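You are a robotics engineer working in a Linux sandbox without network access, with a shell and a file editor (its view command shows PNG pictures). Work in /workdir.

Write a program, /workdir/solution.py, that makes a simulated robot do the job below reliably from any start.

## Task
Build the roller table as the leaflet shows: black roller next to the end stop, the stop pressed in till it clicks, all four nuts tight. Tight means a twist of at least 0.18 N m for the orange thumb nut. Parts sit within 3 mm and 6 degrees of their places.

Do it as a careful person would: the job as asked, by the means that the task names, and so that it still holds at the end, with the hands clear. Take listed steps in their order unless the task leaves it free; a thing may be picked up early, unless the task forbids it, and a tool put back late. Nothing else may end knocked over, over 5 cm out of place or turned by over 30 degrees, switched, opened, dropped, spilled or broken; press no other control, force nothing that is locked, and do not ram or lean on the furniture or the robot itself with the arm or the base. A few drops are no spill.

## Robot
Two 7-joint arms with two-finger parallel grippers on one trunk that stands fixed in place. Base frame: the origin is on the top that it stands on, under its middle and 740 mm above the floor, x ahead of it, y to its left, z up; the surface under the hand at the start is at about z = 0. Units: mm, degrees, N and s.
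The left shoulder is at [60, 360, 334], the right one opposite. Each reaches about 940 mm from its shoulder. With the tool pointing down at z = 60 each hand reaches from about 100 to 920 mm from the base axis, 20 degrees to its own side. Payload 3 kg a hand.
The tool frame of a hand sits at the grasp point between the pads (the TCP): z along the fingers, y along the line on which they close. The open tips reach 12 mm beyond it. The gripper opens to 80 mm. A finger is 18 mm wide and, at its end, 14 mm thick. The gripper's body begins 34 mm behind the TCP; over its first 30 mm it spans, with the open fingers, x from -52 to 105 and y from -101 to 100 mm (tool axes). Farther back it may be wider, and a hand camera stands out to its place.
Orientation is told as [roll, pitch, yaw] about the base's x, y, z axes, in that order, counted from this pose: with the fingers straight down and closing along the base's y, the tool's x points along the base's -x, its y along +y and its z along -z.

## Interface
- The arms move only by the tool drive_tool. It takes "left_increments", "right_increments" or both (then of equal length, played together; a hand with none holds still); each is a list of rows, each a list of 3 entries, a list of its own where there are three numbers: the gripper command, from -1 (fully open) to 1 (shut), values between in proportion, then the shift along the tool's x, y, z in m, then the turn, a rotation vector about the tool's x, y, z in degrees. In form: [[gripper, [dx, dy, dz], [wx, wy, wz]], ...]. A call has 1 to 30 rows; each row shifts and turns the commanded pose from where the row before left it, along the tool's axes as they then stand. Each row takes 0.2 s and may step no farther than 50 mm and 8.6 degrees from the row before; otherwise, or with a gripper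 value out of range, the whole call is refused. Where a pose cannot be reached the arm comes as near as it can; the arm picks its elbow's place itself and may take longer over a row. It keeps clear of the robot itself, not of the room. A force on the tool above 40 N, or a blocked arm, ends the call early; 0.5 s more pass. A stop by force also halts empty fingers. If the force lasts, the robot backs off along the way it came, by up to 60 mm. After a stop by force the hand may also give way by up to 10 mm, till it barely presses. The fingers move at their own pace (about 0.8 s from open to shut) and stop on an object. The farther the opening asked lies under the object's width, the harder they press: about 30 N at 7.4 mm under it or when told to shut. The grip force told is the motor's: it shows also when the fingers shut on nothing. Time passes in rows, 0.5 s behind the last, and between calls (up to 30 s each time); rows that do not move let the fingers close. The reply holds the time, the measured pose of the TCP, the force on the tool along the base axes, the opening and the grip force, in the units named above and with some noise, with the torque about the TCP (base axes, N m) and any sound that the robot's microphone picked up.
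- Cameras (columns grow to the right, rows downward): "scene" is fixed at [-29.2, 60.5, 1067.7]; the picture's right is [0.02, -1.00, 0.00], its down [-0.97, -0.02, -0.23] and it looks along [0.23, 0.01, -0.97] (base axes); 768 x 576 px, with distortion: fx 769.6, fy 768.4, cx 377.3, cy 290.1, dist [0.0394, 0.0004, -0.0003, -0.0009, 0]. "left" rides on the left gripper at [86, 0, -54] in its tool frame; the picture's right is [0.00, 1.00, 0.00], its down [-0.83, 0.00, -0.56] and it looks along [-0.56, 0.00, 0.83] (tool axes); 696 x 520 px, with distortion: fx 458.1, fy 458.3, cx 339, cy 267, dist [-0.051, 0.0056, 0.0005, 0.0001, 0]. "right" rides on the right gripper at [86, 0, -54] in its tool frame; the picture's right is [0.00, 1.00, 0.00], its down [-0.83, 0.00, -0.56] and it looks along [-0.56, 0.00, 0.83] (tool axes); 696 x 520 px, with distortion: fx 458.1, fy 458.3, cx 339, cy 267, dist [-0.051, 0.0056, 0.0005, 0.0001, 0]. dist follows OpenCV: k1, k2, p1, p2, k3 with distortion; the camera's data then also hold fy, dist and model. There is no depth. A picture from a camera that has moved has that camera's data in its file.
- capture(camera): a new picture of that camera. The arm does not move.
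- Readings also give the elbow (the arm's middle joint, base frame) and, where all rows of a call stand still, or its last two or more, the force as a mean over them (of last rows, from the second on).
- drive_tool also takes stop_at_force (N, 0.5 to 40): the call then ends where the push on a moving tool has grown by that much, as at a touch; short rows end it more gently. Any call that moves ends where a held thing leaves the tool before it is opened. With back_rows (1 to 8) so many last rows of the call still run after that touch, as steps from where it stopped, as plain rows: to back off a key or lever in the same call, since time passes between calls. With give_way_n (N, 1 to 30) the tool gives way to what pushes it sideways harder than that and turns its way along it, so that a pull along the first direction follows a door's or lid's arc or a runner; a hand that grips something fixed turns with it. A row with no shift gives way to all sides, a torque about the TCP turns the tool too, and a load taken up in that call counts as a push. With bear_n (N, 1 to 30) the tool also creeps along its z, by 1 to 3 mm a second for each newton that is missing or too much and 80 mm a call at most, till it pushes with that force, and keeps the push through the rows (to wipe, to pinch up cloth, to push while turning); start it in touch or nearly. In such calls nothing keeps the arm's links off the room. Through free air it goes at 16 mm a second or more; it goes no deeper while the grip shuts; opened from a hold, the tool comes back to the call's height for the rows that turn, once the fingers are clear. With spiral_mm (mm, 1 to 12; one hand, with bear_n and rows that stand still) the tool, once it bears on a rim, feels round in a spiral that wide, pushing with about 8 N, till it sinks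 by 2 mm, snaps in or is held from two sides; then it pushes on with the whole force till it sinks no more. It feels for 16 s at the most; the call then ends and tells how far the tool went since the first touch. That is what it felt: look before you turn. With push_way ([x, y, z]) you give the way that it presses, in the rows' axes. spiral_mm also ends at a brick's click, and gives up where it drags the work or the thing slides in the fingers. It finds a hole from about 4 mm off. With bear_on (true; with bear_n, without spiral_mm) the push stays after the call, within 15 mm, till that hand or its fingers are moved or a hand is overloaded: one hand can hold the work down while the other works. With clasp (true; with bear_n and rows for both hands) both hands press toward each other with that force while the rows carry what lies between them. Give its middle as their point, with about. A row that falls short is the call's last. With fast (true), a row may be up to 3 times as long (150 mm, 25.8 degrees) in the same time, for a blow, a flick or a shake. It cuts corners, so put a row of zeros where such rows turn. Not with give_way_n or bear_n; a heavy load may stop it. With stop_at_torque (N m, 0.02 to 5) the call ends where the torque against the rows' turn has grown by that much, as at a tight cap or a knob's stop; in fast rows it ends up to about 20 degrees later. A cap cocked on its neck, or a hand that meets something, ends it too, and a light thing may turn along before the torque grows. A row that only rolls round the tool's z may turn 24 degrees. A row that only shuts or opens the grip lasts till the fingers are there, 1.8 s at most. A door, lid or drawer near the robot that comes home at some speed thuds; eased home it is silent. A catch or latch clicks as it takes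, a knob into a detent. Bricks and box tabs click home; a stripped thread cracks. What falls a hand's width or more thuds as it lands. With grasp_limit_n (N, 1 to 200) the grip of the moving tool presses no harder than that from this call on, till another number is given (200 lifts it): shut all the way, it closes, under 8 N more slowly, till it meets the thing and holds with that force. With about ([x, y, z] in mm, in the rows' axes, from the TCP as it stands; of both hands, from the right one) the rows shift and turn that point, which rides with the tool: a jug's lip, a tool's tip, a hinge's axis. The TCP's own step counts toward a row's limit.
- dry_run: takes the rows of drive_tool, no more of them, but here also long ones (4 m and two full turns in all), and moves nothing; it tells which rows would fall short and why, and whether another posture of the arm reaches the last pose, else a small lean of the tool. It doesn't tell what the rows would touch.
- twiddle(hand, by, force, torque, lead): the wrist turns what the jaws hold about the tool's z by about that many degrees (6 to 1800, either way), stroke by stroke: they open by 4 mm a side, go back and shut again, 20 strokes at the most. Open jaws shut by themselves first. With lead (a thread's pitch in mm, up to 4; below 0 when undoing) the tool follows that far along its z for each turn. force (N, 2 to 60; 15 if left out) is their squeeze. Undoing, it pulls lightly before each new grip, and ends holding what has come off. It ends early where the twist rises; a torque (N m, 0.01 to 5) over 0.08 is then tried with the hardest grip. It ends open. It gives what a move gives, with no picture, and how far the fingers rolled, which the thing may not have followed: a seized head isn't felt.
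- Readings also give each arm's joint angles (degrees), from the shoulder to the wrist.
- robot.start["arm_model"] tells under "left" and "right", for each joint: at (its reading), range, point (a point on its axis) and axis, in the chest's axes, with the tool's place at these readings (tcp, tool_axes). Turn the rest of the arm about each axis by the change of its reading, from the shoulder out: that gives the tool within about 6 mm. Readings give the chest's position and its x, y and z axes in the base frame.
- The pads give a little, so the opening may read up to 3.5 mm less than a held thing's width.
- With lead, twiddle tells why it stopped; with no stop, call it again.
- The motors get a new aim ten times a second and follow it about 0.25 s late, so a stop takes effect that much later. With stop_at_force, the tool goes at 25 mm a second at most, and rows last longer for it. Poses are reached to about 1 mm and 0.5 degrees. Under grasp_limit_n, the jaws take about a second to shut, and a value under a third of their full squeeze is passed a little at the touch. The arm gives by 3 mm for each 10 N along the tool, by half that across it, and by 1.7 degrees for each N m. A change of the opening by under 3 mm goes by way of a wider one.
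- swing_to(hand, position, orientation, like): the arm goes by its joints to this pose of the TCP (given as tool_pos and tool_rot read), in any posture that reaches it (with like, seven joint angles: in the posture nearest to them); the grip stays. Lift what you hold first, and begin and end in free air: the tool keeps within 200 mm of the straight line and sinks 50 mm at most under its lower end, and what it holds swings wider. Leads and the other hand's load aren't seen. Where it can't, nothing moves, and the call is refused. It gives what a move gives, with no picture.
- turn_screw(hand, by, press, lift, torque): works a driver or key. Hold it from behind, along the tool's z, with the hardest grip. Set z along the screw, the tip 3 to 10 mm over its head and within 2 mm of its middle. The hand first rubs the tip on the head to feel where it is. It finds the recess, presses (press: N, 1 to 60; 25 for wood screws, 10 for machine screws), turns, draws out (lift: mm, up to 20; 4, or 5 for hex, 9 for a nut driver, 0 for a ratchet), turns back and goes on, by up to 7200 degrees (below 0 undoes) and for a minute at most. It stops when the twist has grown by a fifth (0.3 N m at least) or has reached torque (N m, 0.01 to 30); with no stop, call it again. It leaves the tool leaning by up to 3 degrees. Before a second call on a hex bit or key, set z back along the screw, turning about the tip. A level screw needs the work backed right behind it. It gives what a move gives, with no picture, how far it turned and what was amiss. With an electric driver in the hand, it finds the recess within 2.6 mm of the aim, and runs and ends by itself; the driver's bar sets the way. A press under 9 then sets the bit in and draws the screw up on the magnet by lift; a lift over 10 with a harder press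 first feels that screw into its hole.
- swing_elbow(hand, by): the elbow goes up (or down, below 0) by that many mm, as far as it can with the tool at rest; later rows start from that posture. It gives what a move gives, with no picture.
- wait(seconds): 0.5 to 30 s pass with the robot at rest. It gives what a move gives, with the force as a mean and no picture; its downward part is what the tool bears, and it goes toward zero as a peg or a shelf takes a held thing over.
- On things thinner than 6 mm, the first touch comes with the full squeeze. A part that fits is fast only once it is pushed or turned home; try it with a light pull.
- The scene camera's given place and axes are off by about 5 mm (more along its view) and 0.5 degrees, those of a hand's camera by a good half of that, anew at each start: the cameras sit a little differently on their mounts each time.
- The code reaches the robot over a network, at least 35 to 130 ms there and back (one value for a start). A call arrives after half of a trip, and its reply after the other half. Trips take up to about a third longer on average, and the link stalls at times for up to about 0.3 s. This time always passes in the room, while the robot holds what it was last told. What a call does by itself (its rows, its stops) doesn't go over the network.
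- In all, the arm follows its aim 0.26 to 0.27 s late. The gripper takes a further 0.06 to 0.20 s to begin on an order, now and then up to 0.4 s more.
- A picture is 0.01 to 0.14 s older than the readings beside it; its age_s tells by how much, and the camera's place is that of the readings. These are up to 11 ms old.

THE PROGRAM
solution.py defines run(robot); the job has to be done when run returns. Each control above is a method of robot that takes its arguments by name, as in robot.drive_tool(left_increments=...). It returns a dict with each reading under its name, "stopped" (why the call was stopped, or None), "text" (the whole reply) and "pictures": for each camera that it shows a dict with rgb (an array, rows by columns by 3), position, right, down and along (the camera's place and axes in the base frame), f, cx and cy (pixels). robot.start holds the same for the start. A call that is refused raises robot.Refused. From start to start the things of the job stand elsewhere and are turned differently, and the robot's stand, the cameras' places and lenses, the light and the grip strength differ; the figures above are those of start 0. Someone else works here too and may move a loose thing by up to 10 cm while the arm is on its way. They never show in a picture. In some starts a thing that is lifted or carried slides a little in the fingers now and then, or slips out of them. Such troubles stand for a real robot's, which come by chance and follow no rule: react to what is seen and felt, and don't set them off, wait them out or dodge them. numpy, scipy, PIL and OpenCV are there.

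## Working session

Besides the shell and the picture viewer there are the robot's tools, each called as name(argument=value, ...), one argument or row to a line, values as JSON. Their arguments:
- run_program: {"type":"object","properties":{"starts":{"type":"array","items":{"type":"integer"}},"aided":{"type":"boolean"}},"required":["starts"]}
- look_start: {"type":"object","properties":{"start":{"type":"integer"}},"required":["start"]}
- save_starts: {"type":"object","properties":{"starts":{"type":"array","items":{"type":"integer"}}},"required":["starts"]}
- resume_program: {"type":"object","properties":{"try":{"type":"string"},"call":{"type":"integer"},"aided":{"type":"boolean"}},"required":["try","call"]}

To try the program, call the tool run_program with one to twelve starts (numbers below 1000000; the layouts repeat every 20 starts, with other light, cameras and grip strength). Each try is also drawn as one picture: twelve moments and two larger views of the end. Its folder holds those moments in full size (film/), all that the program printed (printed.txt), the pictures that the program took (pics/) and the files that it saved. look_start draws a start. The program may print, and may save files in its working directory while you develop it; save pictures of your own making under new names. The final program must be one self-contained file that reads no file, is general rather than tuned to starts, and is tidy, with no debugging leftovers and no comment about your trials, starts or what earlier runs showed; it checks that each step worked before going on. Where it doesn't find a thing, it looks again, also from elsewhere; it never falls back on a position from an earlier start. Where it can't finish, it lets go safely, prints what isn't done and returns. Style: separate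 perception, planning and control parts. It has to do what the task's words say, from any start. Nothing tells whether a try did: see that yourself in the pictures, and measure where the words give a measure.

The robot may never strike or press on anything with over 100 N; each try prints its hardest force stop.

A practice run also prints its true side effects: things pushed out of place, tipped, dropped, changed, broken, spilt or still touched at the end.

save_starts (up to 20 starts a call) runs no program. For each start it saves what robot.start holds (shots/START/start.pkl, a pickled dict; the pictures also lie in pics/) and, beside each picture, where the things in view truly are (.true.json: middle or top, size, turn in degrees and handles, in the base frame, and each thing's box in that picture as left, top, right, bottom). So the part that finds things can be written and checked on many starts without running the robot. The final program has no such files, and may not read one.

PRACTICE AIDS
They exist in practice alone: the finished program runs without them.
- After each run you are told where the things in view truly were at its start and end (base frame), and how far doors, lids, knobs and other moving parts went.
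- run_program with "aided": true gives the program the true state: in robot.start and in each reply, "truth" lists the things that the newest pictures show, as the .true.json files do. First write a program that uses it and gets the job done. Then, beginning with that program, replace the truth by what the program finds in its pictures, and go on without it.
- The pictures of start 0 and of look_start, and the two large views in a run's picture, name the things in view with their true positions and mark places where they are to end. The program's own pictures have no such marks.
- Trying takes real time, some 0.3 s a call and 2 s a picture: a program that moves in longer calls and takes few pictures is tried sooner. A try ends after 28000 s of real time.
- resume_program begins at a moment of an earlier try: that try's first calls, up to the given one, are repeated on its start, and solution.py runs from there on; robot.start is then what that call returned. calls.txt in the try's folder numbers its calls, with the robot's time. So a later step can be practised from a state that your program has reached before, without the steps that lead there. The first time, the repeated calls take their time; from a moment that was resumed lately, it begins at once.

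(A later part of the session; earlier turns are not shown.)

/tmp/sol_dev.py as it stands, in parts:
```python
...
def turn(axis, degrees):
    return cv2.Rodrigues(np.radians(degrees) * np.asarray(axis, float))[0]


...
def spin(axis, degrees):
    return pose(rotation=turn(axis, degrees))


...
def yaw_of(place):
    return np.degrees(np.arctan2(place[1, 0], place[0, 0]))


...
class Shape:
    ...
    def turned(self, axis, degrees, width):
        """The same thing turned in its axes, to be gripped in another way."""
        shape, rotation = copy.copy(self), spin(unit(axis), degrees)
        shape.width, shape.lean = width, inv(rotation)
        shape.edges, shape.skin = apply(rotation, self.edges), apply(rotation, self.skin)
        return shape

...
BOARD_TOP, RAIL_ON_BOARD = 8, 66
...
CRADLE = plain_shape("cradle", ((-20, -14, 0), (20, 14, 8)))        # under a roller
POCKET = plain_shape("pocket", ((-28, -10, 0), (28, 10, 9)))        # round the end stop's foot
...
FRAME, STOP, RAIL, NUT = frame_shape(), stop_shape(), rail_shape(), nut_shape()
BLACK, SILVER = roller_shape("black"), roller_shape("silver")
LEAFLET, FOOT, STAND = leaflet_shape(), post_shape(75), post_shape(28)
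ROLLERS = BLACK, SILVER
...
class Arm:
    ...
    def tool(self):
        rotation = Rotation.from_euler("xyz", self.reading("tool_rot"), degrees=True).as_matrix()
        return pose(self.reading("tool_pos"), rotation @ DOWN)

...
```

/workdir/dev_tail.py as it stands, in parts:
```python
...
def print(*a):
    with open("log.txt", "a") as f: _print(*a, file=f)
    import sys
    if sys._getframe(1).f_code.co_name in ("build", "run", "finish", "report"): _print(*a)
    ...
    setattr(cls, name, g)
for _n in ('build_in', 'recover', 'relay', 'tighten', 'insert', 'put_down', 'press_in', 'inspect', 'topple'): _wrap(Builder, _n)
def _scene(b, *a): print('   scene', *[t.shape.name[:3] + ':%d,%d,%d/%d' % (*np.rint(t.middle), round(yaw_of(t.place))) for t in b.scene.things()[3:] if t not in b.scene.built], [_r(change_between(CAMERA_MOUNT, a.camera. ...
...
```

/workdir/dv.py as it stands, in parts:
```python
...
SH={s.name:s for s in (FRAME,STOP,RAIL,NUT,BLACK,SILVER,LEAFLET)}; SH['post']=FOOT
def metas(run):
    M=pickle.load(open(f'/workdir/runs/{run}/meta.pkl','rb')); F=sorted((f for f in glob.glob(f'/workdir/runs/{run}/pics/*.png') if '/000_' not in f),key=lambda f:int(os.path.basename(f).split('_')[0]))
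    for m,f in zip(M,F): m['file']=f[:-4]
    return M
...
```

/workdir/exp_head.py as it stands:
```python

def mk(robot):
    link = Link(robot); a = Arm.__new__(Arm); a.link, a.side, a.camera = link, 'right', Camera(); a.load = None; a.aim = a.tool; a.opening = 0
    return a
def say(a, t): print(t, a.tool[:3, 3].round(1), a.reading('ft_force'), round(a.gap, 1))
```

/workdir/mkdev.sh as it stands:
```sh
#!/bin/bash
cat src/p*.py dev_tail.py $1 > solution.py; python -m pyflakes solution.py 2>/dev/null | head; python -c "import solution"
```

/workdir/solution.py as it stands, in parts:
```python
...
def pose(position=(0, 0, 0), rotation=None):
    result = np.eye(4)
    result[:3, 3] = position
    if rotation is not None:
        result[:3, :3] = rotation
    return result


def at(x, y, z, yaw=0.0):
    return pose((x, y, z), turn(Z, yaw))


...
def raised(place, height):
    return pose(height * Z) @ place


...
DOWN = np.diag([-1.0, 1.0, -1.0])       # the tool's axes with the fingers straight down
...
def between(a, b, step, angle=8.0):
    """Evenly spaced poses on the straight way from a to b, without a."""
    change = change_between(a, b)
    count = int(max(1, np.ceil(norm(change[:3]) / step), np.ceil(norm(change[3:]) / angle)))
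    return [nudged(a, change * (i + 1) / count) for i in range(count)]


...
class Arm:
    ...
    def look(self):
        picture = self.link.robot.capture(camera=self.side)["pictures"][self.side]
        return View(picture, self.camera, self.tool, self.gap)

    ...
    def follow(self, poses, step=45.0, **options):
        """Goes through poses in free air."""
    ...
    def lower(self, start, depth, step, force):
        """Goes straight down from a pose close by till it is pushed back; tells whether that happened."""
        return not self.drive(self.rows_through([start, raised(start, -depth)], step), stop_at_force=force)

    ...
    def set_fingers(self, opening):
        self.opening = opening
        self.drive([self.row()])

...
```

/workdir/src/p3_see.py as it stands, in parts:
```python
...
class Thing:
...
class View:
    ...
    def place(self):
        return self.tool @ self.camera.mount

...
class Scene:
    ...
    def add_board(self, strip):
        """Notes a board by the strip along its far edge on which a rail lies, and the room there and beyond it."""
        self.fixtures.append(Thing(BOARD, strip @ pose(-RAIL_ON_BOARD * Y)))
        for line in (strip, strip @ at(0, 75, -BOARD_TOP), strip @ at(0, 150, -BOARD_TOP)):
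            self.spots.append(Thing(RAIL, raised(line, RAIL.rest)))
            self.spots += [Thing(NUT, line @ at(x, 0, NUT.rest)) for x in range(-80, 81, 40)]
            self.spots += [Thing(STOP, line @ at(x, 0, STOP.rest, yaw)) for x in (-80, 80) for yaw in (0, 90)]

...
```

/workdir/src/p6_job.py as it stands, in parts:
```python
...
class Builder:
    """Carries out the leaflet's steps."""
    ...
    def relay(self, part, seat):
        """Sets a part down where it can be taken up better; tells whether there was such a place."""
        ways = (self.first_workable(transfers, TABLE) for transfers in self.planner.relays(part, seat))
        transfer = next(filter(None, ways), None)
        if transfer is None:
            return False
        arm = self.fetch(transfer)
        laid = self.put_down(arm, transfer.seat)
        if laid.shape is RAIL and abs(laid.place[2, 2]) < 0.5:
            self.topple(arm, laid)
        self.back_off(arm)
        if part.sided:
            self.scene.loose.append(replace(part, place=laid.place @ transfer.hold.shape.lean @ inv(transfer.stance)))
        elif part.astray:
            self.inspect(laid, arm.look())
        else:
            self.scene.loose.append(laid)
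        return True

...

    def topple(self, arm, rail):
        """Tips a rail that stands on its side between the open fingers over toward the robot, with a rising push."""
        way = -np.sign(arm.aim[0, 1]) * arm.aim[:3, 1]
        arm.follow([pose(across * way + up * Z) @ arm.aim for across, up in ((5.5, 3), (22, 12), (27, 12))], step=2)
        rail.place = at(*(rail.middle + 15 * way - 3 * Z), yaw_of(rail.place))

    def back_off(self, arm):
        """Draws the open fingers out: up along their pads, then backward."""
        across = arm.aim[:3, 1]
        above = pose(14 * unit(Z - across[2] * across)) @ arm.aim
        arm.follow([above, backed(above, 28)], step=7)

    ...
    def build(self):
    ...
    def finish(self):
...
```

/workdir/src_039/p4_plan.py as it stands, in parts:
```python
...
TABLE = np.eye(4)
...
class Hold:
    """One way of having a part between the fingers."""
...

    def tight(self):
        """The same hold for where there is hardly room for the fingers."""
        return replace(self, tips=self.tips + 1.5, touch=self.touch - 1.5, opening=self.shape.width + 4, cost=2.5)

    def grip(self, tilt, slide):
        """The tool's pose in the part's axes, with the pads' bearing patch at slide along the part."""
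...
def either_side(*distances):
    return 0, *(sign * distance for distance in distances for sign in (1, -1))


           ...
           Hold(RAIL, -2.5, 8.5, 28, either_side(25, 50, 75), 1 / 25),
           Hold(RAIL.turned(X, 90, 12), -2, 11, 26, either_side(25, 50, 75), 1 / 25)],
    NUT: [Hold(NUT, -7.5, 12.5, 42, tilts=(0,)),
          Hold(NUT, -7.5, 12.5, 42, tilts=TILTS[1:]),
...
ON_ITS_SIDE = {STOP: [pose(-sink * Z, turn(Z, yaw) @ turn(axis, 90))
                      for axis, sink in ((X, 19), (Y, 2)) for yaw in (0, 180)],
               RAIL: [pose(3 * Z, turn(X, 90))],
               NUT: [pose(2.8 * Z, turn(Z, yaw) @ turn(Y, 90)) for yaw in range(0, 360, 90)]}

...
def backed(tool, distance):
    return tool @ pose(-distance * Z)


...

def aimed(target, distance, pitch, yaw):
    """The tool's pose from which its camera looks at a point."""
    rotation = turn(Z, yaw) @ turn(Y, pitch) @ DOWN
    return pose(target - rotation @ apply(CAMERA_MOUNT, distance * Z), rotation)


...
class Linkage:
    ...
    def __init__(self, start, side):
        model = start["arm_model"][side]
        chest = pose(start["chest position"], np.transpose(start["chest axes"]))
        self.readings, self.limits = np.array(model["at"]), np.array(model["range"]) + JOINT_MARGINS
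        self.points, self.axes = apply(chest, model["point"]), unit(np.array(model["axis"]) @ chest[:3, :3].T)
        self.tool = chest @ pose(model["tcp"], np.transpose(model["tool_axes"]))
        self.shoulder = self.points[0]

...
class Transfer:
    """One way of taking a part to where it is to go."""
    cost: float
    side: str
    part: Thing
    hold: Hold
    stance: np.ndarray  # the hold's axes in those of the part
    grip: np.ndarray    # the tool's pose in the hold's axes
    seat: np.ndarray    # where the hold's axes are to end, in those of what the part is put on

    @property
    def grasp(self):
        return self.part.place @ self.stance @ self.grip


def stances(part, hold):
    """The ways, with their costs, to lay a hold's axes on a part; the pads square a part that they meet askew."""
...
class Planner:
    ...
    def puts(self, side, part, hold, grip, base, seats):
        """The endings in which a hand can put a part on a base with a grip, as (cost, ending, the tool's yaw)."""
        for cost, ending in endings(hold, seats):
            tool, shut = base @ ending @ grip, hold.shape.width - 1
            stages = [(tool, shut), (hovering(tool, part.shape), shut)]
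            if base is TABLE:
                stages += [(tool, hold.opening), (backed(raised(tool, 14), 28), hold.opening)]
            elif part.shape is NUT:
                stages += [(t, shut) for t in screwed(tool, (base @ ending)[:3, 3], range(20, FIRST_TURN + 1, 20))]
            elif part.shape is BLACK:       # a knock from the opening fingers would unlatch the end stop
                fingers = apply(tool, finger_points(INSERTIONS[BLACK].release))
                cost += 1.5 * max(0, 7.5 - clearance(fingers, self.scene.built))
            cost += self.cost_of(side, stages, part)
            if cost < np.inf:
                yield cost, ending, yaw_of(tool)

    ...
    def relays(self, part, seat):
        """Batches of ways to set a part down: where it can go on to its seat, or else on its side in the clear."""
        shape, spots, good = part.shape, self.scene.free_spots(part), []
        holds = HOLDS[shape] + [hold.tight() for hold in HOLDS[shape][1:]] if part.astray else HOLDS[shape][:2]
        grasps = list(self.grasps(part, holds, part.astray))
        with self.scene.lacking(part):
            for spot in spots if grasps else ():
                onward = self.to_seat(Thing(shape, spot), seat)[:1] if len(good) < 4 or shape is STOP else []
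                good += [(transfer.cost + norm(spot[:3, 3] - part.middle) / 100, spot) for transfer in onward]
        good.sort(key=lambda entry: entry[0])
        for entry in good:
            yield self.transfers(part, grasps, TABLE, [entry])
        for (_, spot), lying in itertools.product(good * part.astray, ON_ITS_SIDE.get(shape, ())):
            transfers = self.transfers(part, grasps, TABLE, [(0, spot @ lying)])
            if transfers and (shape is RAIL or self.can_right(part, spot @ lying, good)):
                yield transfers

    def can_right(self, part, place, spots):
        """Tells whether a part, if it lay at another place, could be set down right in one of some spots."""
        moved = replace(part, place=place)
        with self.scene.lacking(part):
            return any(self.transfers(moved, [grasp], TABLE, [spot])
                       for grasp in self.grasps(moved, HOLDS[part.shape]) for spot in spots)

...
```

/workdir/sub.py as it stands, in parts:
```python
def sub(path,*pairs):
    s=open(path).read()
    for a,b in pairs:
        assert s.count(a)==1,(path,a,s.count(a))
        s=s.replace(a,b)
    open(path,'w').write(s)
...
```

resume_program(
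  try="040_start95",
  call=176,
)

```text
start 95: the program ran to its end; ended at 396 s after 4 calls; force stops 0; side effects: none; picture: runs/044_start95/film.png
truly, at the start (base frame, mm): roller table frame middle [256.0, 130.0, 36.0], turned -88.0 degrees; silver roller middle [290.0, 552.0, 21.0], turned -96.0 degrees; silver roller middle [283.0, 488.0, 21.0], turned -96.0 degrees; silver roller middle [276.0, 425.0, 21.0], turned -96.0 degrees; silver roller middle [269.0, 361.0, 21.0], turned -96.0 degrees; silver roller middle [230.0, -76.0, 21.0], turned -90.0 degrees; black brake roller middle [230.0, -136.0, 21.0], turned -90.0 degrees; purple guide rail middle [345.0, 449.0, 14.0], turned -96.0 degrees; purple guide rail middle [329.0, -176.0, 14.0], turned -90.0 degrees; orange thumb nut middle [205.0, -231.0, 16.0], turned -90.0 degrees; orange thumb nut middle [205.0, -286.0, 16.0], turned -90.0 degrees; orange thumb nut middle [261.0, -231.0, 16.0], turned -90.0 degrees; orange thumb nut middle [261.0, -286.0, 16.0], turned -90.0 degrees; pink end stop middle [233.0, -182.0, 33.0], turned -90.0 degrees; leaflet middle [551.0, 137.0, 133.0], turned -101.0 degrees; right parts board of the roller table middle [263.0, -176.0, 8.0], turned -90.0 degrees
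truly, at the end (base frame, mm): roller table frame middle [255.0, 127.0, 36.0], turned -88.0 degrees; silver roller middle [252.0, 241.0, 41.0], turned -88.0 degrees; silver roller middle [254.0, 201.0, 41.0], turned -88.0 degrees; silver roller middle [255.0, 161.0, 41.0], turned -88.0 degrees; silver roller middle [256.0, 121.0, 41.0], turned -88.0 degrees; silver roller middle [257.0, 81.0, 41.0], turned -88.0 degrees; black brake roller middle [258.0, 41.0, 41.0], turned -88.0 degrees; purple guide rail middle [299.0, 143.0, 56.0], turned -88.0 degrees; purple guide rail middle [366.0, -175.0, 6.0], turned -90.0 degrees; orange thumb nut middle [205.0, -231.0, 16.0], turned -90.0 degrees; orange thumb nut middle [205.0, -286.0, 16.0], turned -90.0 degrees; orange thumb nut middle [261.0, -231.0, 16.0], turned -90.0 degrees; orange thumb nut middle [261.0, -286.0, 16.0], turned -90.0 degrees; pink end stop middle [259.0, -1.0, 55.0], turned -88.0 degrees; right parts board of the roller table middle [263.0, -176.0, 8.0], turned -90.0 degrees; left parts board of the roller table middle [280.0, 456.0, 8.0], turned -96.0 degrees
pushed [ 361.  -174.7   30.4] [-0.3  0.2  0.4] 26.2
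```

```bash
cd /workdir; cat runs/044_start95/calls.txt | tail -3; cat > exp.py <<'E'
def run(robot):
    a = mk(robot); a.opening = 26
    a.follow([pose(33 * X) @ a.aim], step=2)
    a.follow([raised(a.aim, 40)], step=10); a.opening = 28
    for k, tips in enumerate((8.4, 9.4, 10.2)):
        g = at(366, -175, tips + 12, 90) @ pose(rotation=DOWN)
        a.follow([raised(g, 40)], step=10)
        a.follow([raised(g, 25), *between(raised(g, 12), g, 3)], step=5, stop_at_force=6); say(a, 'down')
        a.set_fingers(0); say(a, 'shut'); s = a.aim
        a.follow([raised(s, 12)], step=6); say(a, 'lifted')
        a.follow([raised(s, 40), pose((60, -40, 40)) @ s, raised(s, 40), raised(s, 20)], step=30); say(a, 'back'); a.look()
        a.follow([raised(s, 5)]); a.lower(raised(s, 5), 10, 1.5, 3); say(a, 'laid'); a.set_fingers(28)
        a.follow([raised(a.aim, 40)], step=10)
E
cat src/p*.py exp_head.py exp.py > solution.py
```

```text
178 394.2 s capture
179 396.3 s drive_tool
180 396.3 s capture
```

resume_program(
  try="040_start95",
  call=176,
)

```text
start 95: the program crashed; ended at 434 s after 27 calls; force stops 0; side effects: none; picture: runs/045_start95/film.png
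truly, at the start (base frame, mm): roller table frame middle [256.0, 130.0, 36.0], turned -88.0 degrees; silver roller middle [290.0, 552.0, 21.0], turned -96.0 degrees; silver roller middle [283.0, 488.0, 21.0], turned -96.0 degrees; silver roller middle [276.0, 425.0, 21.0], turned -96.0 degrees; silver roller middle [269.0, 361.0, 21.0], turned -96.0 degrees; silver roller middle [230.0, -76.0, 21.0], turned -90.0 degrees; black brake roller middle [230.0, -136.0, 21.0], turned -90.0 degrees; purple guide rail middle [345.0, 449.0, 14.0], turned -96.0 degrees; purple guide rail middle [329.0, -176.0, 14.0], turned -90.0 degrees; orange thumb nut middle [205.0, -231.0, 16.0], turned -90.0 degrees; orange thumb nut middle [205.0, -286.0, 16.0], turned -90.0 degrees; orange thumb nut middle [261.0, -231.0, 16.0], turned -90.0 degrees; orange thumb nut middle [261.0, -286.0, 16.0], turned -90.0 degrees; pink end stop middle [233.0, -182.0, 33.0], turned -90.0 degrees; leaflet middle [551.0, 137.0, 133.0], turned -101.0 degrees; right parts board of the roller table middle [263.0, -176.0, 8.0], turned -90.0 degrees
truly, at the end (base frame, mm): roller table frame middle [255.0, 127.0, 36.0], turned -88.0 degrees; silver roller middle [252.0, 241.0, 41.0], turned -88.0 degrees; silver roller middle [254.0, 201.0, 41.0], turned -88.0 degrees; silver roller middle [255.0, 161.0, 41.0], turned -88.0 degrees; silver roller middle [256.0, 121.0, 41.0], turned -88.0 degrees; silver roller middle [257.0, 81.0, 41.0], turned -88.0 degrees; black brake roller middle [258.0, 41.0, 41.0], turned -88.0 degrees; purple guide rail middle [299.0, 143.0, 56.0], turned -88.0 degrees; purple guide rail middle [402.0, -196.0, 6.0], turned -89.0 degrees; orange thumb nut middle [205.0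, -231.0, 16.0], turned -90.0 degrees; orange thumb nut middle [205.0, -286.0, 16.0], turned -90.0 degrees; orange thumb nut middle [261.0, -231.0, 16.0], turned -90.0 degrees; orange thumb nut middle [261.0, -286.0, 16.0], turned -90.0 degrees; pink end stop middle [259.0, -1.0, 55.0], turned -88.0 degrees; right parts board of the roller table middle [263.0, -176.0, 8.0], turned -90.0 degrees; left parts board of the roller table middle [280.0, 456.0, 8.0], turned -96.0 degrees
down [ 365.7 -175.5   20.6] [-0.2  0.   0.3] 28.1
shut [ 365.7 -175.6   20.6] [ 0.  -0.4  1.3] 16.9
lifted [ 366.  -175.5   32.9] [-0.2  0.4  0.3] 16.9
back [ 366.5 -175.2   40.3] [-0.2 -0.8 -0.6] 16.9
laid [ 365.8 -174.9   20.5] [-0.4 -0.2  0.2] 16.9
down [ 366.1 -175.2   21.2] [-0.1 -0.1  0.1] 27.6
shut [ 366.1 -175.4   21.3] [-1.  -0.4  2.1] 16.7
lifted [ 366.  -175.4   33.3] [ 0.2 -0.3  0. ] 16.7
back [ 365.  -175.5   41.1] [-1.4 -0.7 -0.5] 16.7
laid [ 367.2 -174.6   21.3] [0.4 0.4 0. ] 16.7
down [ 366.2 -174.7   22.2] [ 0.4  0.2 -0.3] 27.6
shut [ 366.2 -174.7   22.3] [-0.3  0.2  0.6] 16.9
lifted [ 365.5 -175.6   33.7] [ 0.1 -0.5 -0.9] 16.9
Traceback (most recent call last):
  File "solution.py", line 2013, in run
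    a.follow([raised(s, 40), pose((60, -40, 40)) @ s, raised(s, 40), raised(s, 20)], step=30); say(a, 'back'); a.look()
    ~~~~~~~~^^^^^^^^^^^^^^^^^^^^^^^^^^^^^^^^^^^^^^^^^^^^^^^^^^^^^^^^^^^^^^^^^^^^^^^^^^^^^^^^^
  File "solution.py", line 1515, in follow
    raise Mishap(f"the {self.side} hand was stopped on its way")
<run_path>.Mishap: the right hand was stopped on its way
```

```bash
cd /workdir; python - <<'E'
from sub import sub
sub('src/p4_plan.py',
("""        return replace(self, tips=self.tips + 1.5, touch=self.touch - 1.5, opening=self.shape.width + 4, cost=2.5)
""","""        return replace(self, tips=self.tips + 1.5, touch=self.touch - 1.5, opening=self.shape.width + 4,
                       cost=self.cost + 2.5)
"""),
("""           Hold(RAIL.turned(X, 90, 12), -2, 11, 26, either_side(25, 50, 75), 1 / 25)],
""","""           Hold(RAIL.turned(X, 90, 12), -2, 11, 26, either_side(25, 50, 75), 1 / 25),
           Hold(RAIL, 2.4, 3.6, 28, either_side(25, 50), 1 / 15, tilts=(0,), cost=5)],     # close beside a board
"""),
("""               RAIL: [pose(3 * Z, turn(X, 90))],
""",""),
("""def aimed(target""",'''def pushed(tool):
    """The tool's pose once its open fingers have pushed a rail from its strip over the board's far edge."""
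    return pose(33 * np.sign(tool[0, 1]) * tool[:3, 1]) @ tool


def aimed(target'''),
("""                stages += [(tool, hold.opening), (backed(raised(tool, 14), 28), hold.opening)]
""","""                last = pushed(tool) if hold.tips_over else tool
                stages += [(t, hold.opening) for t in (tool, last, backed(raised(last, 14), 28))]
"""),
("""    def tight(self):""",'''    @property
    def tips_over(self):
        """A rail on its side cannot be laid flat by hand, so it is tipped off a board."""
        return self.shape.kind is RAIL and self.shape is not RAIL

    def tight(self):'''),
("""        for (_, spot), lying in itertools.product(good * part.astray, ON_ITS_SIDE.get(shape, ())):
            transfers = self.transfers(part, grasps, TABLE, [(0, spot @ lying)])
            if transfers and (shape is RAIL or self.can_right(part, spot @ lying, good)):
""","""        for spot in (spot for spot in spots if shape is RAIL and spot[2, 3] > BOARD_TOP):
            yield self.transfers(part, grasps, TABLE, [(0, spot @ pose(3 * Z, turn(X, 90)))])
        for (_, spot), lying in itertools.product(good * part.astray, ON_ITS_SIDE.get(shape, ())):
            transfers = self.transfers(part, grasps, TABLE, [(0, spot @ lying)])
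            if transfers and self.can_right(part, spot @ lying, good):
"""))
s=open('src/p6_job.py').read()
a=s.index("    def topple(self"); b=s.index("    def back_off")
s=s[:a]+s[b:]
open('src/p6_job.py','w').write(s)
sub('src/p6_job.py',("""        if laid.shape is RAIL and abs(laid.place[2, 2]) < 0.5:
            self.topple(arm, laid)
""","""        if transfer.hold.tips_over:
            arm.follow([pushed(arm.aim)], step=2)
            laid.place = at(*pushed(transfer.seat)[:2, 3], RAIL.rest, yaw_of(laid.place))
"""))
sub('dev_tail.py',(", 'inspect', 'topple')",", 'inspect')"))
E
awk 'length>120' src/*.py; sed -n 226,241p runs/040_start95/log.txt | cut -c1-170; ls; cat > harness.py <<'E'
"""usage: harness.py RUN N  -> prints a tail that rebuilds the Builder's state as it was at look N, then goes on building"""
from dv import *
import base64
run,n=sys.argv[1],int(sys.argv[2]); M=metas(run); m=[x for x in M if x['n']>=n][0]
first=[x for x in M if any(a=='end stop' for a,p in x['things'])][0]
st=pickle.load(open(f'/workdir/shots/{int(run.split("start")[1])%20}/start.pkl','rb'))
cams={s:(lambda L:(L[-1]['mount'].tolist(),L[-1]['grey'].tolist()))([x for x in M if x['side']==s]) for s in ('left','right')}
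D=dict(model=st['arm_model'],cams=cams,first=[(a,p.tolist()) for a,p in first['things'] if a!='post'],now=[(a,p.tolist()) for a,p in m['things'] if a!='post'],built=m['built'])
print('_D = '+repr(json.loads(json.dumps(D,default=lambda o:np.asarray(o).tolist()))))
print('''
def run(robot):
    robot.start["arm_model"] = _D["model"]; SH = {s.name: s for s in (FRAME, STOP, RAIL, NUT, BLACK, SILVER, LEAFLET)}
    b = Builder(robot); sc = b.scene
    for s, (mount, grey) in _D["cams"].items(): b.arms[s].camera.mount, b.arms[s].camera.grey = np.array(mount), np.array(grey)
    for name, p in _D["first"][2:]:
        shape, p = SH[name], np.array(p); foot = raised(p, -shape.rest)
        if shape is RAIL: sc.add_board(foot if foot[0, 1] > 0 else foot @ spin(Z, 180))
        elif shape is not NUT:
            sc.fixtures.append(Thing(POCKET if shape is STOP else CRADLE, foot)); sc.spots += [Thing(kind, p) for kind in ROLLERS if shape in ROLLERS]
    T = [Thing(SH[a], np.array(p)) for a, p in _D["now"]]; sc.frame, sc.leaflet = T[:2]; k = _D["built"]
    for seat, t in zip(sc.seats, T[2:2 + k]): seat.part, seat.fast = t, True
    sc.loose = T[2 + k:]; sc.seats = sc.seats[:STEPS_TO]
    b.survey = lambda: None
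    b.build(); b.finish()
''')
E
```

```text
#150 319.8 drive r17  [329.1, -169.2, 72.3] [-0.1, 10.0, 89.7] F [0.2, 0.3, -0.9] T 0.03 gap 39.5 q [16.0, 163.0, -30.0]  
#151 look
   fit refit rail [-0.87, -0.04, 0.0, 0.0, 0.0, 0.06] 0.93 98
#152 323.1 drive r13 {'stop_at_force': 6} [329.2, -179.7, 24.2] [-0.1, 10.0, 90.2] F [0.2, -0.3, 0.1] T 0.03 gap 39.5 q [6.0, 160.0, -15.0]  
#153 324.2 drive r1  [329.2, -179.7, 24.2] [-0.1, 10.0, 90.2] F [-0.6, -0.1, -0.2] T -0.02 gap 17.1 q [6.0, 160.0, -15.0]  
#154 325.4 drive r3  [328.4, -179.9, 35.7] [-0.1, 10.0, 90.2] F [0.9, 0.8, -1.2] T 0.01 gap 17.1 q [8.0, 161.0, -19.0]  
== insert
#155 327.6 drive r15  [336.9, -78.5, 117.2] [-0.6, 10.2, 90.4] F [0.1, -0.6, 0.5] T -0.02 gap 0.3 q [23.0, 152.0, -30.0] row 8 (right): the held thing left the tool 
rail: the rail slipped out of the fingers
== recover
#156 333.1 drive r20  [470.9, -100.8, 339.5] [-0.1, 34.1, -0.2] F [0.7, -0.1, 0.0] T 0.0 gap 79.8 q [12.0, 106.0, 25.0]  
#157 look
   fit track_frame frame [-0.25, -0.47, 0.0, 0.0, 0.0, -0.01] 0.91 247
   fit refit nut [0.06, -0.04, -0.0, 0.0, 0.0, 0.0] 1.0 96
   fit refit nut [0.02, 0.08, -0.0, 0.0, 0.0, 0.0] 1.0 96
== inspect
cal.pkl
camu.py
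dev_tail.py
dv.py
e1.py
e2.py
e3.py
ef.py
exp.py
exp_fine.py
exp_head.py
geo.py
head.py
kin.py
lf.py
lg.sh
mk.sh
mkdev.sh
mont.py
nuts.py
nuts2.py
pics
pr.sh
rect.py
runs
shots
sm.py
sm2.py
sm3.py
solution.py
src
src_014
src_020
src_021
src_023
src_026
src_032
src_033
src_038
src_039
start0
stray_dev.py
strays.py
strip.py
sub.py
sus2.py
sus3.py
sus_dev.py
t1.py
t2.py
t3.py
t4.py
t5.py
tall.py
tflip.py
tplan.py
tstray.py
v.py
v2.py
why.py
x1.py
x10.py
x2.py
x3.py
x4.py
x5.py
x6.py
x7.py
x8.py
x9.py
```

```bash
cd /workdir; (python harness.py 040_start95 157; echo "STEPS_TO = 9") > exp.py; ./mkdev.sh exp.py; tail -c 300 solution.py
```

```text
 [Thing(SH[a], np.array(p)) for a, p in _D["now"]]; sc.frame, sc.leaflet = T[:2]; k = _D["built"]
    for seat, t in zip(sc.seats, T[2:2 + k]): seat.part, seat.fast = t, True
    sc.loose = T[2 + k:]; sc.seats = sc.seats[:STEPS_TO]
    b.survey = lambda: None
    b.build(); b.finish()

STEPS_TO = 9
```

resume_program(
  try="040_start95",
  call=156,
)

```text
start 95: the program ran to its end; ended at 550 s after 82 calls; force stops 0; side effects: none; picture: runs/046_start95/film.png
truly, at the start (base frame, mm): roller table frame middle [256.0, 130.0, 36.0], turned -88.0 degrees; silver roller middle [290.0, 552.0, 21.0], turned -96.0 degrees; silver roller middle [283.0, 488.0, 21.0], turned -96.0 degrees; silver roller middle [276.0, 425.0, 21.0], turned -96.0 degrees; silver roller middle [269.0, 361.0, 21.0], turned -96.0 degrees; silver roller middle [230.0, -76.0, 21.0], turned -90.0 degrees; black brake roller middle [230.0, -136.0, 21.0], turned -90.0 degrees; purple guide rail middle [345.0, 449.0, 14.0], turned -96.0 degrees; purple guide rail middle [329.0, -176.0, 14.0], turned -90.0 degrees; orange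 thumb nut middle [205.0, -231.0, 16.0], turned -90.0 degrees; orange thumb nut middle [205.0, -286.0, 16.0], turned -90.0 degrees; orange thumb nut middle [261.0, -231.0, 16.0], turned -90.0 degrees; orange thumb nut middle [261.0, -286.0, 16.0], turned -90.0 degrees; pink end stop middle [233.0, -182.0, 33.0], turned -90.0 degrees; leaflet middle [551.0, 137.0, 133.0], turned -101.0 degrees; right parts board of the roller table middle [263.0, -176.0, 8.0], turned -90.0 degrees
truly, at the end (base frame, mm): roller table frame middle [255.0, 127.0, 36.0], turned -88.0 degrees; silver roller middle [252.0, 241.0, 41.0], turned -88.0 degrees; silver roller middle [254.0, 201.0, 41.0], turned -88.0 degrees; silver roller middle [255.0, 161.0, 41.0], turned -88.0 degrees; silver roller middle [256.0, 121.0, 41.0], turned -88.0 degrees; silver roller middle [257.0, 81.0, 41.0], turned -88.0 degrees; black brake roller middle [258.0, 41.0, 41.0], turned -88.0 degrees; purple guide rail middle [299.0, 143.0, 56.0], turned -88.0 degrees; purple guide rail middle [210.0, 139.0, 56.0], turned -88.0 degrees; orange thumb nut middle [208.0, -231.0, 16.0], turned -90.0 degrees; orange thumb nut middle [208.0, -286.0, 16.0], turned -90.0 degrees; orange thumb nut middle [264.0, -231.0, 16.0], turned -90.0 degrees; orange thumb nut middle [264.0, -286.0, 16.0], turned -90.0 degrees; pink end stop middle [259.0, -1.0, 55.0], turned -88.0 degrees; left parts board of the roller table middle [280.0, 456.0, 8.0], turned -96.0 degrees; green cloth middle [458.0, -706.0, 15.0]
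rail: no rail can be reached
```

```bash
cd /workdir; grep "^rail:\|^==\|stray\|plan\|refit rail\|height\|hand rail" runs/046_start95/log.txt | cut -c1-200
```

```text
== recover
== inspect
   stray rail [318.0, -168.0, 20.0] -> ([318.2, -167.1, 17.1], [0.0, 1.0, 0.0], -91) 5
== build_in rail
   plan None 0
== relay
   plan None 0
   plan None 0
   plan None 0
   plan (0, 'right', 1.0, [318.0, -167.0, 17.0], [1.0, 0.0, 11.6], [0.0, 12.0, 0.0], [329.0, -176.0, 17.0], 0, (12, -2), [0.0, 12.0, 89.0]) 12
   fit refit rail [0.0, 1.58, 0.04, -0.0, -0.0, 0.0] 1.0 68
== put_down
   fit find_in_hand rail [-3.0, -0.03, -2.18, 0.0, -0.78, -0.03] 0.89 28
== inspect
   stray rail [362.0, -176.0, 6.0] -> None 5
rail: no rail can be reached
== recover
== inspect
   stray rail [366.0, -172.0, 20.0] -> ([368.8, -172.2, 6.1], [-0.0, -0.0, 1.0], 89) 5
== build_in rail
   plan None 0
== relay
   plan (0, 'right', 8.1, [369.0, -172.0, 6.0], [0.0, 0.0, 14.4], [0.0, 0.0, 0.0], [329.0, -176.0, 14.0], 0, (18, 2.4), [-0.0, 0.0, 89.0]) 65
   fit refit rail [-1.08, -0.18, 0.0, -0.0, -0.0, 0.07] 0.9 108
== put_down
   fit find_in_hand rail [0.6, -0.01, -0.21, 0.0, 0.23, -0.02] 0.85 43
== inspect
   stray rail [329.0, -176.0, 14.0] -> ([329.0, -175.6, 13.8], [0.0, -0.0, 1.0], 90) 5
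   plan (0, 'right', 0.9, [329.0, -176.0, 14.0], [-3.2, 0.0, 9.9], [0.0, 10.0, 0.0], [0.0, -44.0, 56.0], 0, (18, -3.5), [-0.0, 10.0, 90.0]) 11
   fit refit rail [-0.62, -0.01, 0.0, -0.0, -0.0, 0.07] 0.87 102
== insert
   fit find_in_hand rail [0.21, -0.04, -0.28, 0.0, -0.54, 0.02] 0.77 48
   height 1.51
```

```bash
cd /workdir; grep -n "refit rail" runs/046_start95/log.txt; sed -n '/refit rail \[0.0, 1.58/,+13p;/refit rail \[-1.08/,+12p' runs/046_start95/log.txt | sed -e "s/, /,/g" | cut -c1-170; grep "refit nut" runs/046_start95/log.txt
```

```text
29:   fit refit rail [0.0, 1.58, 0.04, -0.0, -0.0, 0.0] 1.0 68
80:   fit refit rail [-1.08, -0.18, 0.0, -0.0, -0.0, 0.07] 0.9 108
107:   fit refit rail [-0.62, -0.01, 0.0, -0.0, -0.0, 0.07] 0.87 102
   fit refit rail [0.0,1.58,0.04,-0.0,-0.0,0.0] 1.0 68
#14 383.8 drive r14 {'stop_at_force': 6} [318.4,-165.6,30.4] [0.3,12.0,88.6] F [-0.4,-0.1,-0.2] T 0.01 gap 26.3 q [9.0,160.0,-16.0]  
#15 385.0 drive r1  [318.4,-165.6,30.5] [0.3,12.0,88.6] F [0.9,-0.4,-0.3] T 0.02 gap 11.2 q [9.0,160.0,-16.0]  
#16 386.4 drive r4  [318.1,-166.6,42.3] [0.3,12.0,88.6] F [-0.1,0.2,-0.9] T -0.01 gap 11.2 q [11.0,161.0,-19.0]  
== put_down
#17 387.8 drive r4  [329.0,-174.2,52.4] [-0.2,12.0,89.9] F [0.4,-0.1,0.2] T 0.02 gap 11.2 q [11.0,161.0,-23.0]  
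#18 look
   fit find_in_hand rail [-3.0,-0.03,-2.18,0.0,-0.78,-0.03] 0.89 28
#19 389.1 drive r2  [329.3,-171.2,37.2] [0.2,12.5,90.0] F [1.3,0.8,-0.2] T 0.02 gap 11.2 q [9.0,159.0,-19.0]  
#20 390.9 drive r13 {'stop_at_force': 3} [329.5,-170.4,32.6] [0.1,12.9,90.0] F [0.4,-0.2,-1.4] T -0.01 gap 11.2 q [8.0,159.0,-17.0] row 6 (right): touch 
#21 391.9 drive r1  [328.6,-170.6,32.4] [0.1,12.9,90.0] F [-0.4,0.7,0.1] T 0.01 gap 26.2 q [8.0,159.0,-17.0]  
#22 396.1 drive r18  [361.1,-170.5,32.7] [0.1,12.9,90.0] F [0.0,1.1,-0.6] T 0.0 gap 26.2 q [8.0,155.0,-22.0]  
#23 398.2 drive r8  [361.0,-163.8,73.9] [0.1,12.9,90.0] F [-0.2,0.4,-0.1] T 0.0 gap 26.2 q [14.0,157.0,-30.0]  
#24 look
   fit refit rail [-1.08,-0.18,0.0,-0.0,-0.0,0.07] 0.9 108
#46 472.1 drive r14 {'stop_at_force': 6} [368.2,-173.6,20.2] [0.0,-0.2,88.9] F [-0.5,0.3,-0.3] T 0.01 gap 27.7 q [-1.0,160.0,-70.0]  
#47 473.2 drive r1  [368.1,-173.6,20.3] [0.0,-0.2,88.9] F [0.1,0.0,0.9] T 0.03 gap 17.0 q [-1.0,160.0,-70.0]  
#48 474.4 drive r3  [368.0,-173.3,32.9] [0.0,-0.2,88.9] F [-0.4,-0.4,-0.6] T 0.0 gap 17.0 q [-3.0,160.0,-69.0]  
== put_down
#49 476.0 drive r5  [329.4,-175.7,51.8] [0.2,-0.2,89.9] F [-0.3,-0.4,-0.8] T 0.02 gap 17.0 q [-6.0,167.0,-65.0]  
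#50 look
   fit find_in_hand rail [0.6,-0.01,-0.21,0.0,0.23,-0.02] 0.85 43
#51 477.6 drive r2  [329.1,-176.2,34.3] [0.2,-0.2,89.9] F [-0.9,-0.3,-0.5] T -0.02 gap 17.0 q [-0.0,166.0,-68.0]  
#52 479.7 drive r13 {'stop_at_force': 3} [328.9,-176.7,28.3] [-0.2,-0.2,90.0] F [-0.5,0.7,1.2] T 0.08 gap 17.0 q [1.0,166.0,-68.0] row 8 (right): touch 
#53 481.2 drive r1  [328.9,-176.9,28.3] [-0.2,-0.4,89.9] F [0.4,0.4,-0.2] T 0.02 gap 27.7 q [2.0,166.0,-68.0]  
#54 483.4 drive r8  [328.5,-177.3,70.5] [-0.2,-0.4,89.9] F [-0.1,-0.7,-0.1] T -0.01 gap 27.7 q [-11.0,169.0,-60.0]  
#55 look
   fit refit nut [0.06, 0.33, -0.0, 0.0, 0.0, 0.0] 0.95 97
   fit refit nut [-0.05, 0.09, -0.0, 0.0, 0.0, 0.0] 0.97 96
   fit refit nut [-0.1, 0.23, -0.0, 0.0, 0.0, 0.0] 1.0 96
   fit refit nut [0.33, 0.17, -0.0, 0.0, 0.0, 0.0] 0.97 94
   fit refit nut [0.38, 0.39, -0.0, 0.0, 0.0, 0.0] 0.89 92
   fit refit nut [0.37, 0.3, -0.0, 0.0, 0.0, 0.0] 0.96 93
   fit refit nut [0.5, 0.2, -0.0, 0.0, -0.0, 0.0] 0.88 85
```

```bash
cd /workdir && ls && wc -l src/*.py && grep -n "def pushed" -A14 src/p4_plan.py
```

```text
cal.pkl
camu.py
dev_tail.py
dv.py
e1.py
e2.py
e3.py
ef.py
exp.py
exp_fine.py
exp_head.py
geo.py
harness.py
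head.py
kin.py
lf.py
lg.sh
mk.sh
mkdev.sh
mont.py
nuts.py
nuts2.py
pics
pr.sh
rect.py
runs
shots
sm.py
sm2.py
sm3.py
solution.py
src
src_014
src_020
src_021
src_023
src_026
src_032
src_033
src_038
src_039
start0
stray_dev.py
strays.py
strip.py
sub.py
sus2.py
sus3.py
sus_dev.py
t1.py
t2.py
t3.py
t4.py
t5.py
tall.py
tflip.py
tplan.py
tstray.py
v.py
v2.py
why.py
x1.py
x10.py
x2.py
x3.py
x4.py
x5.py
x6.py
x7.py
x8.py
x9.py
    92 src/p1_base.py
   260 src/p2_shapes.py
   611 src/p3_see.py
   451 src/p4_plan.py
   148 src/p5_control.py
   444 src/p6_job.py
  2006 total
131:def pushed(tool):
132-    """The tool's pose once its open fingers have pushed a rail from its strip over the board's far edge."""
133-    return pose(33 * np.sign(tool[0, 1]) * tool[:3, 1]) @ tool
134-
135-
136-def aimed(target, distance, pitch, yaw):
137-    """The tool's pose from which its camera looks at a point."""
138-    rotation = turn(Z, yaw) @ turn(Y, pitch) @ DOWN
139-    return pose(target - rotation @ apply(CAMERA_MOUNT, distance * Z), rotation)
140-
141-
142-def thinned(poses, count=12):
143-    return [poses[i] for i in np.unique(np.linspace(0, len(poses) - 1, count).astype(int))]
144-
145-
```

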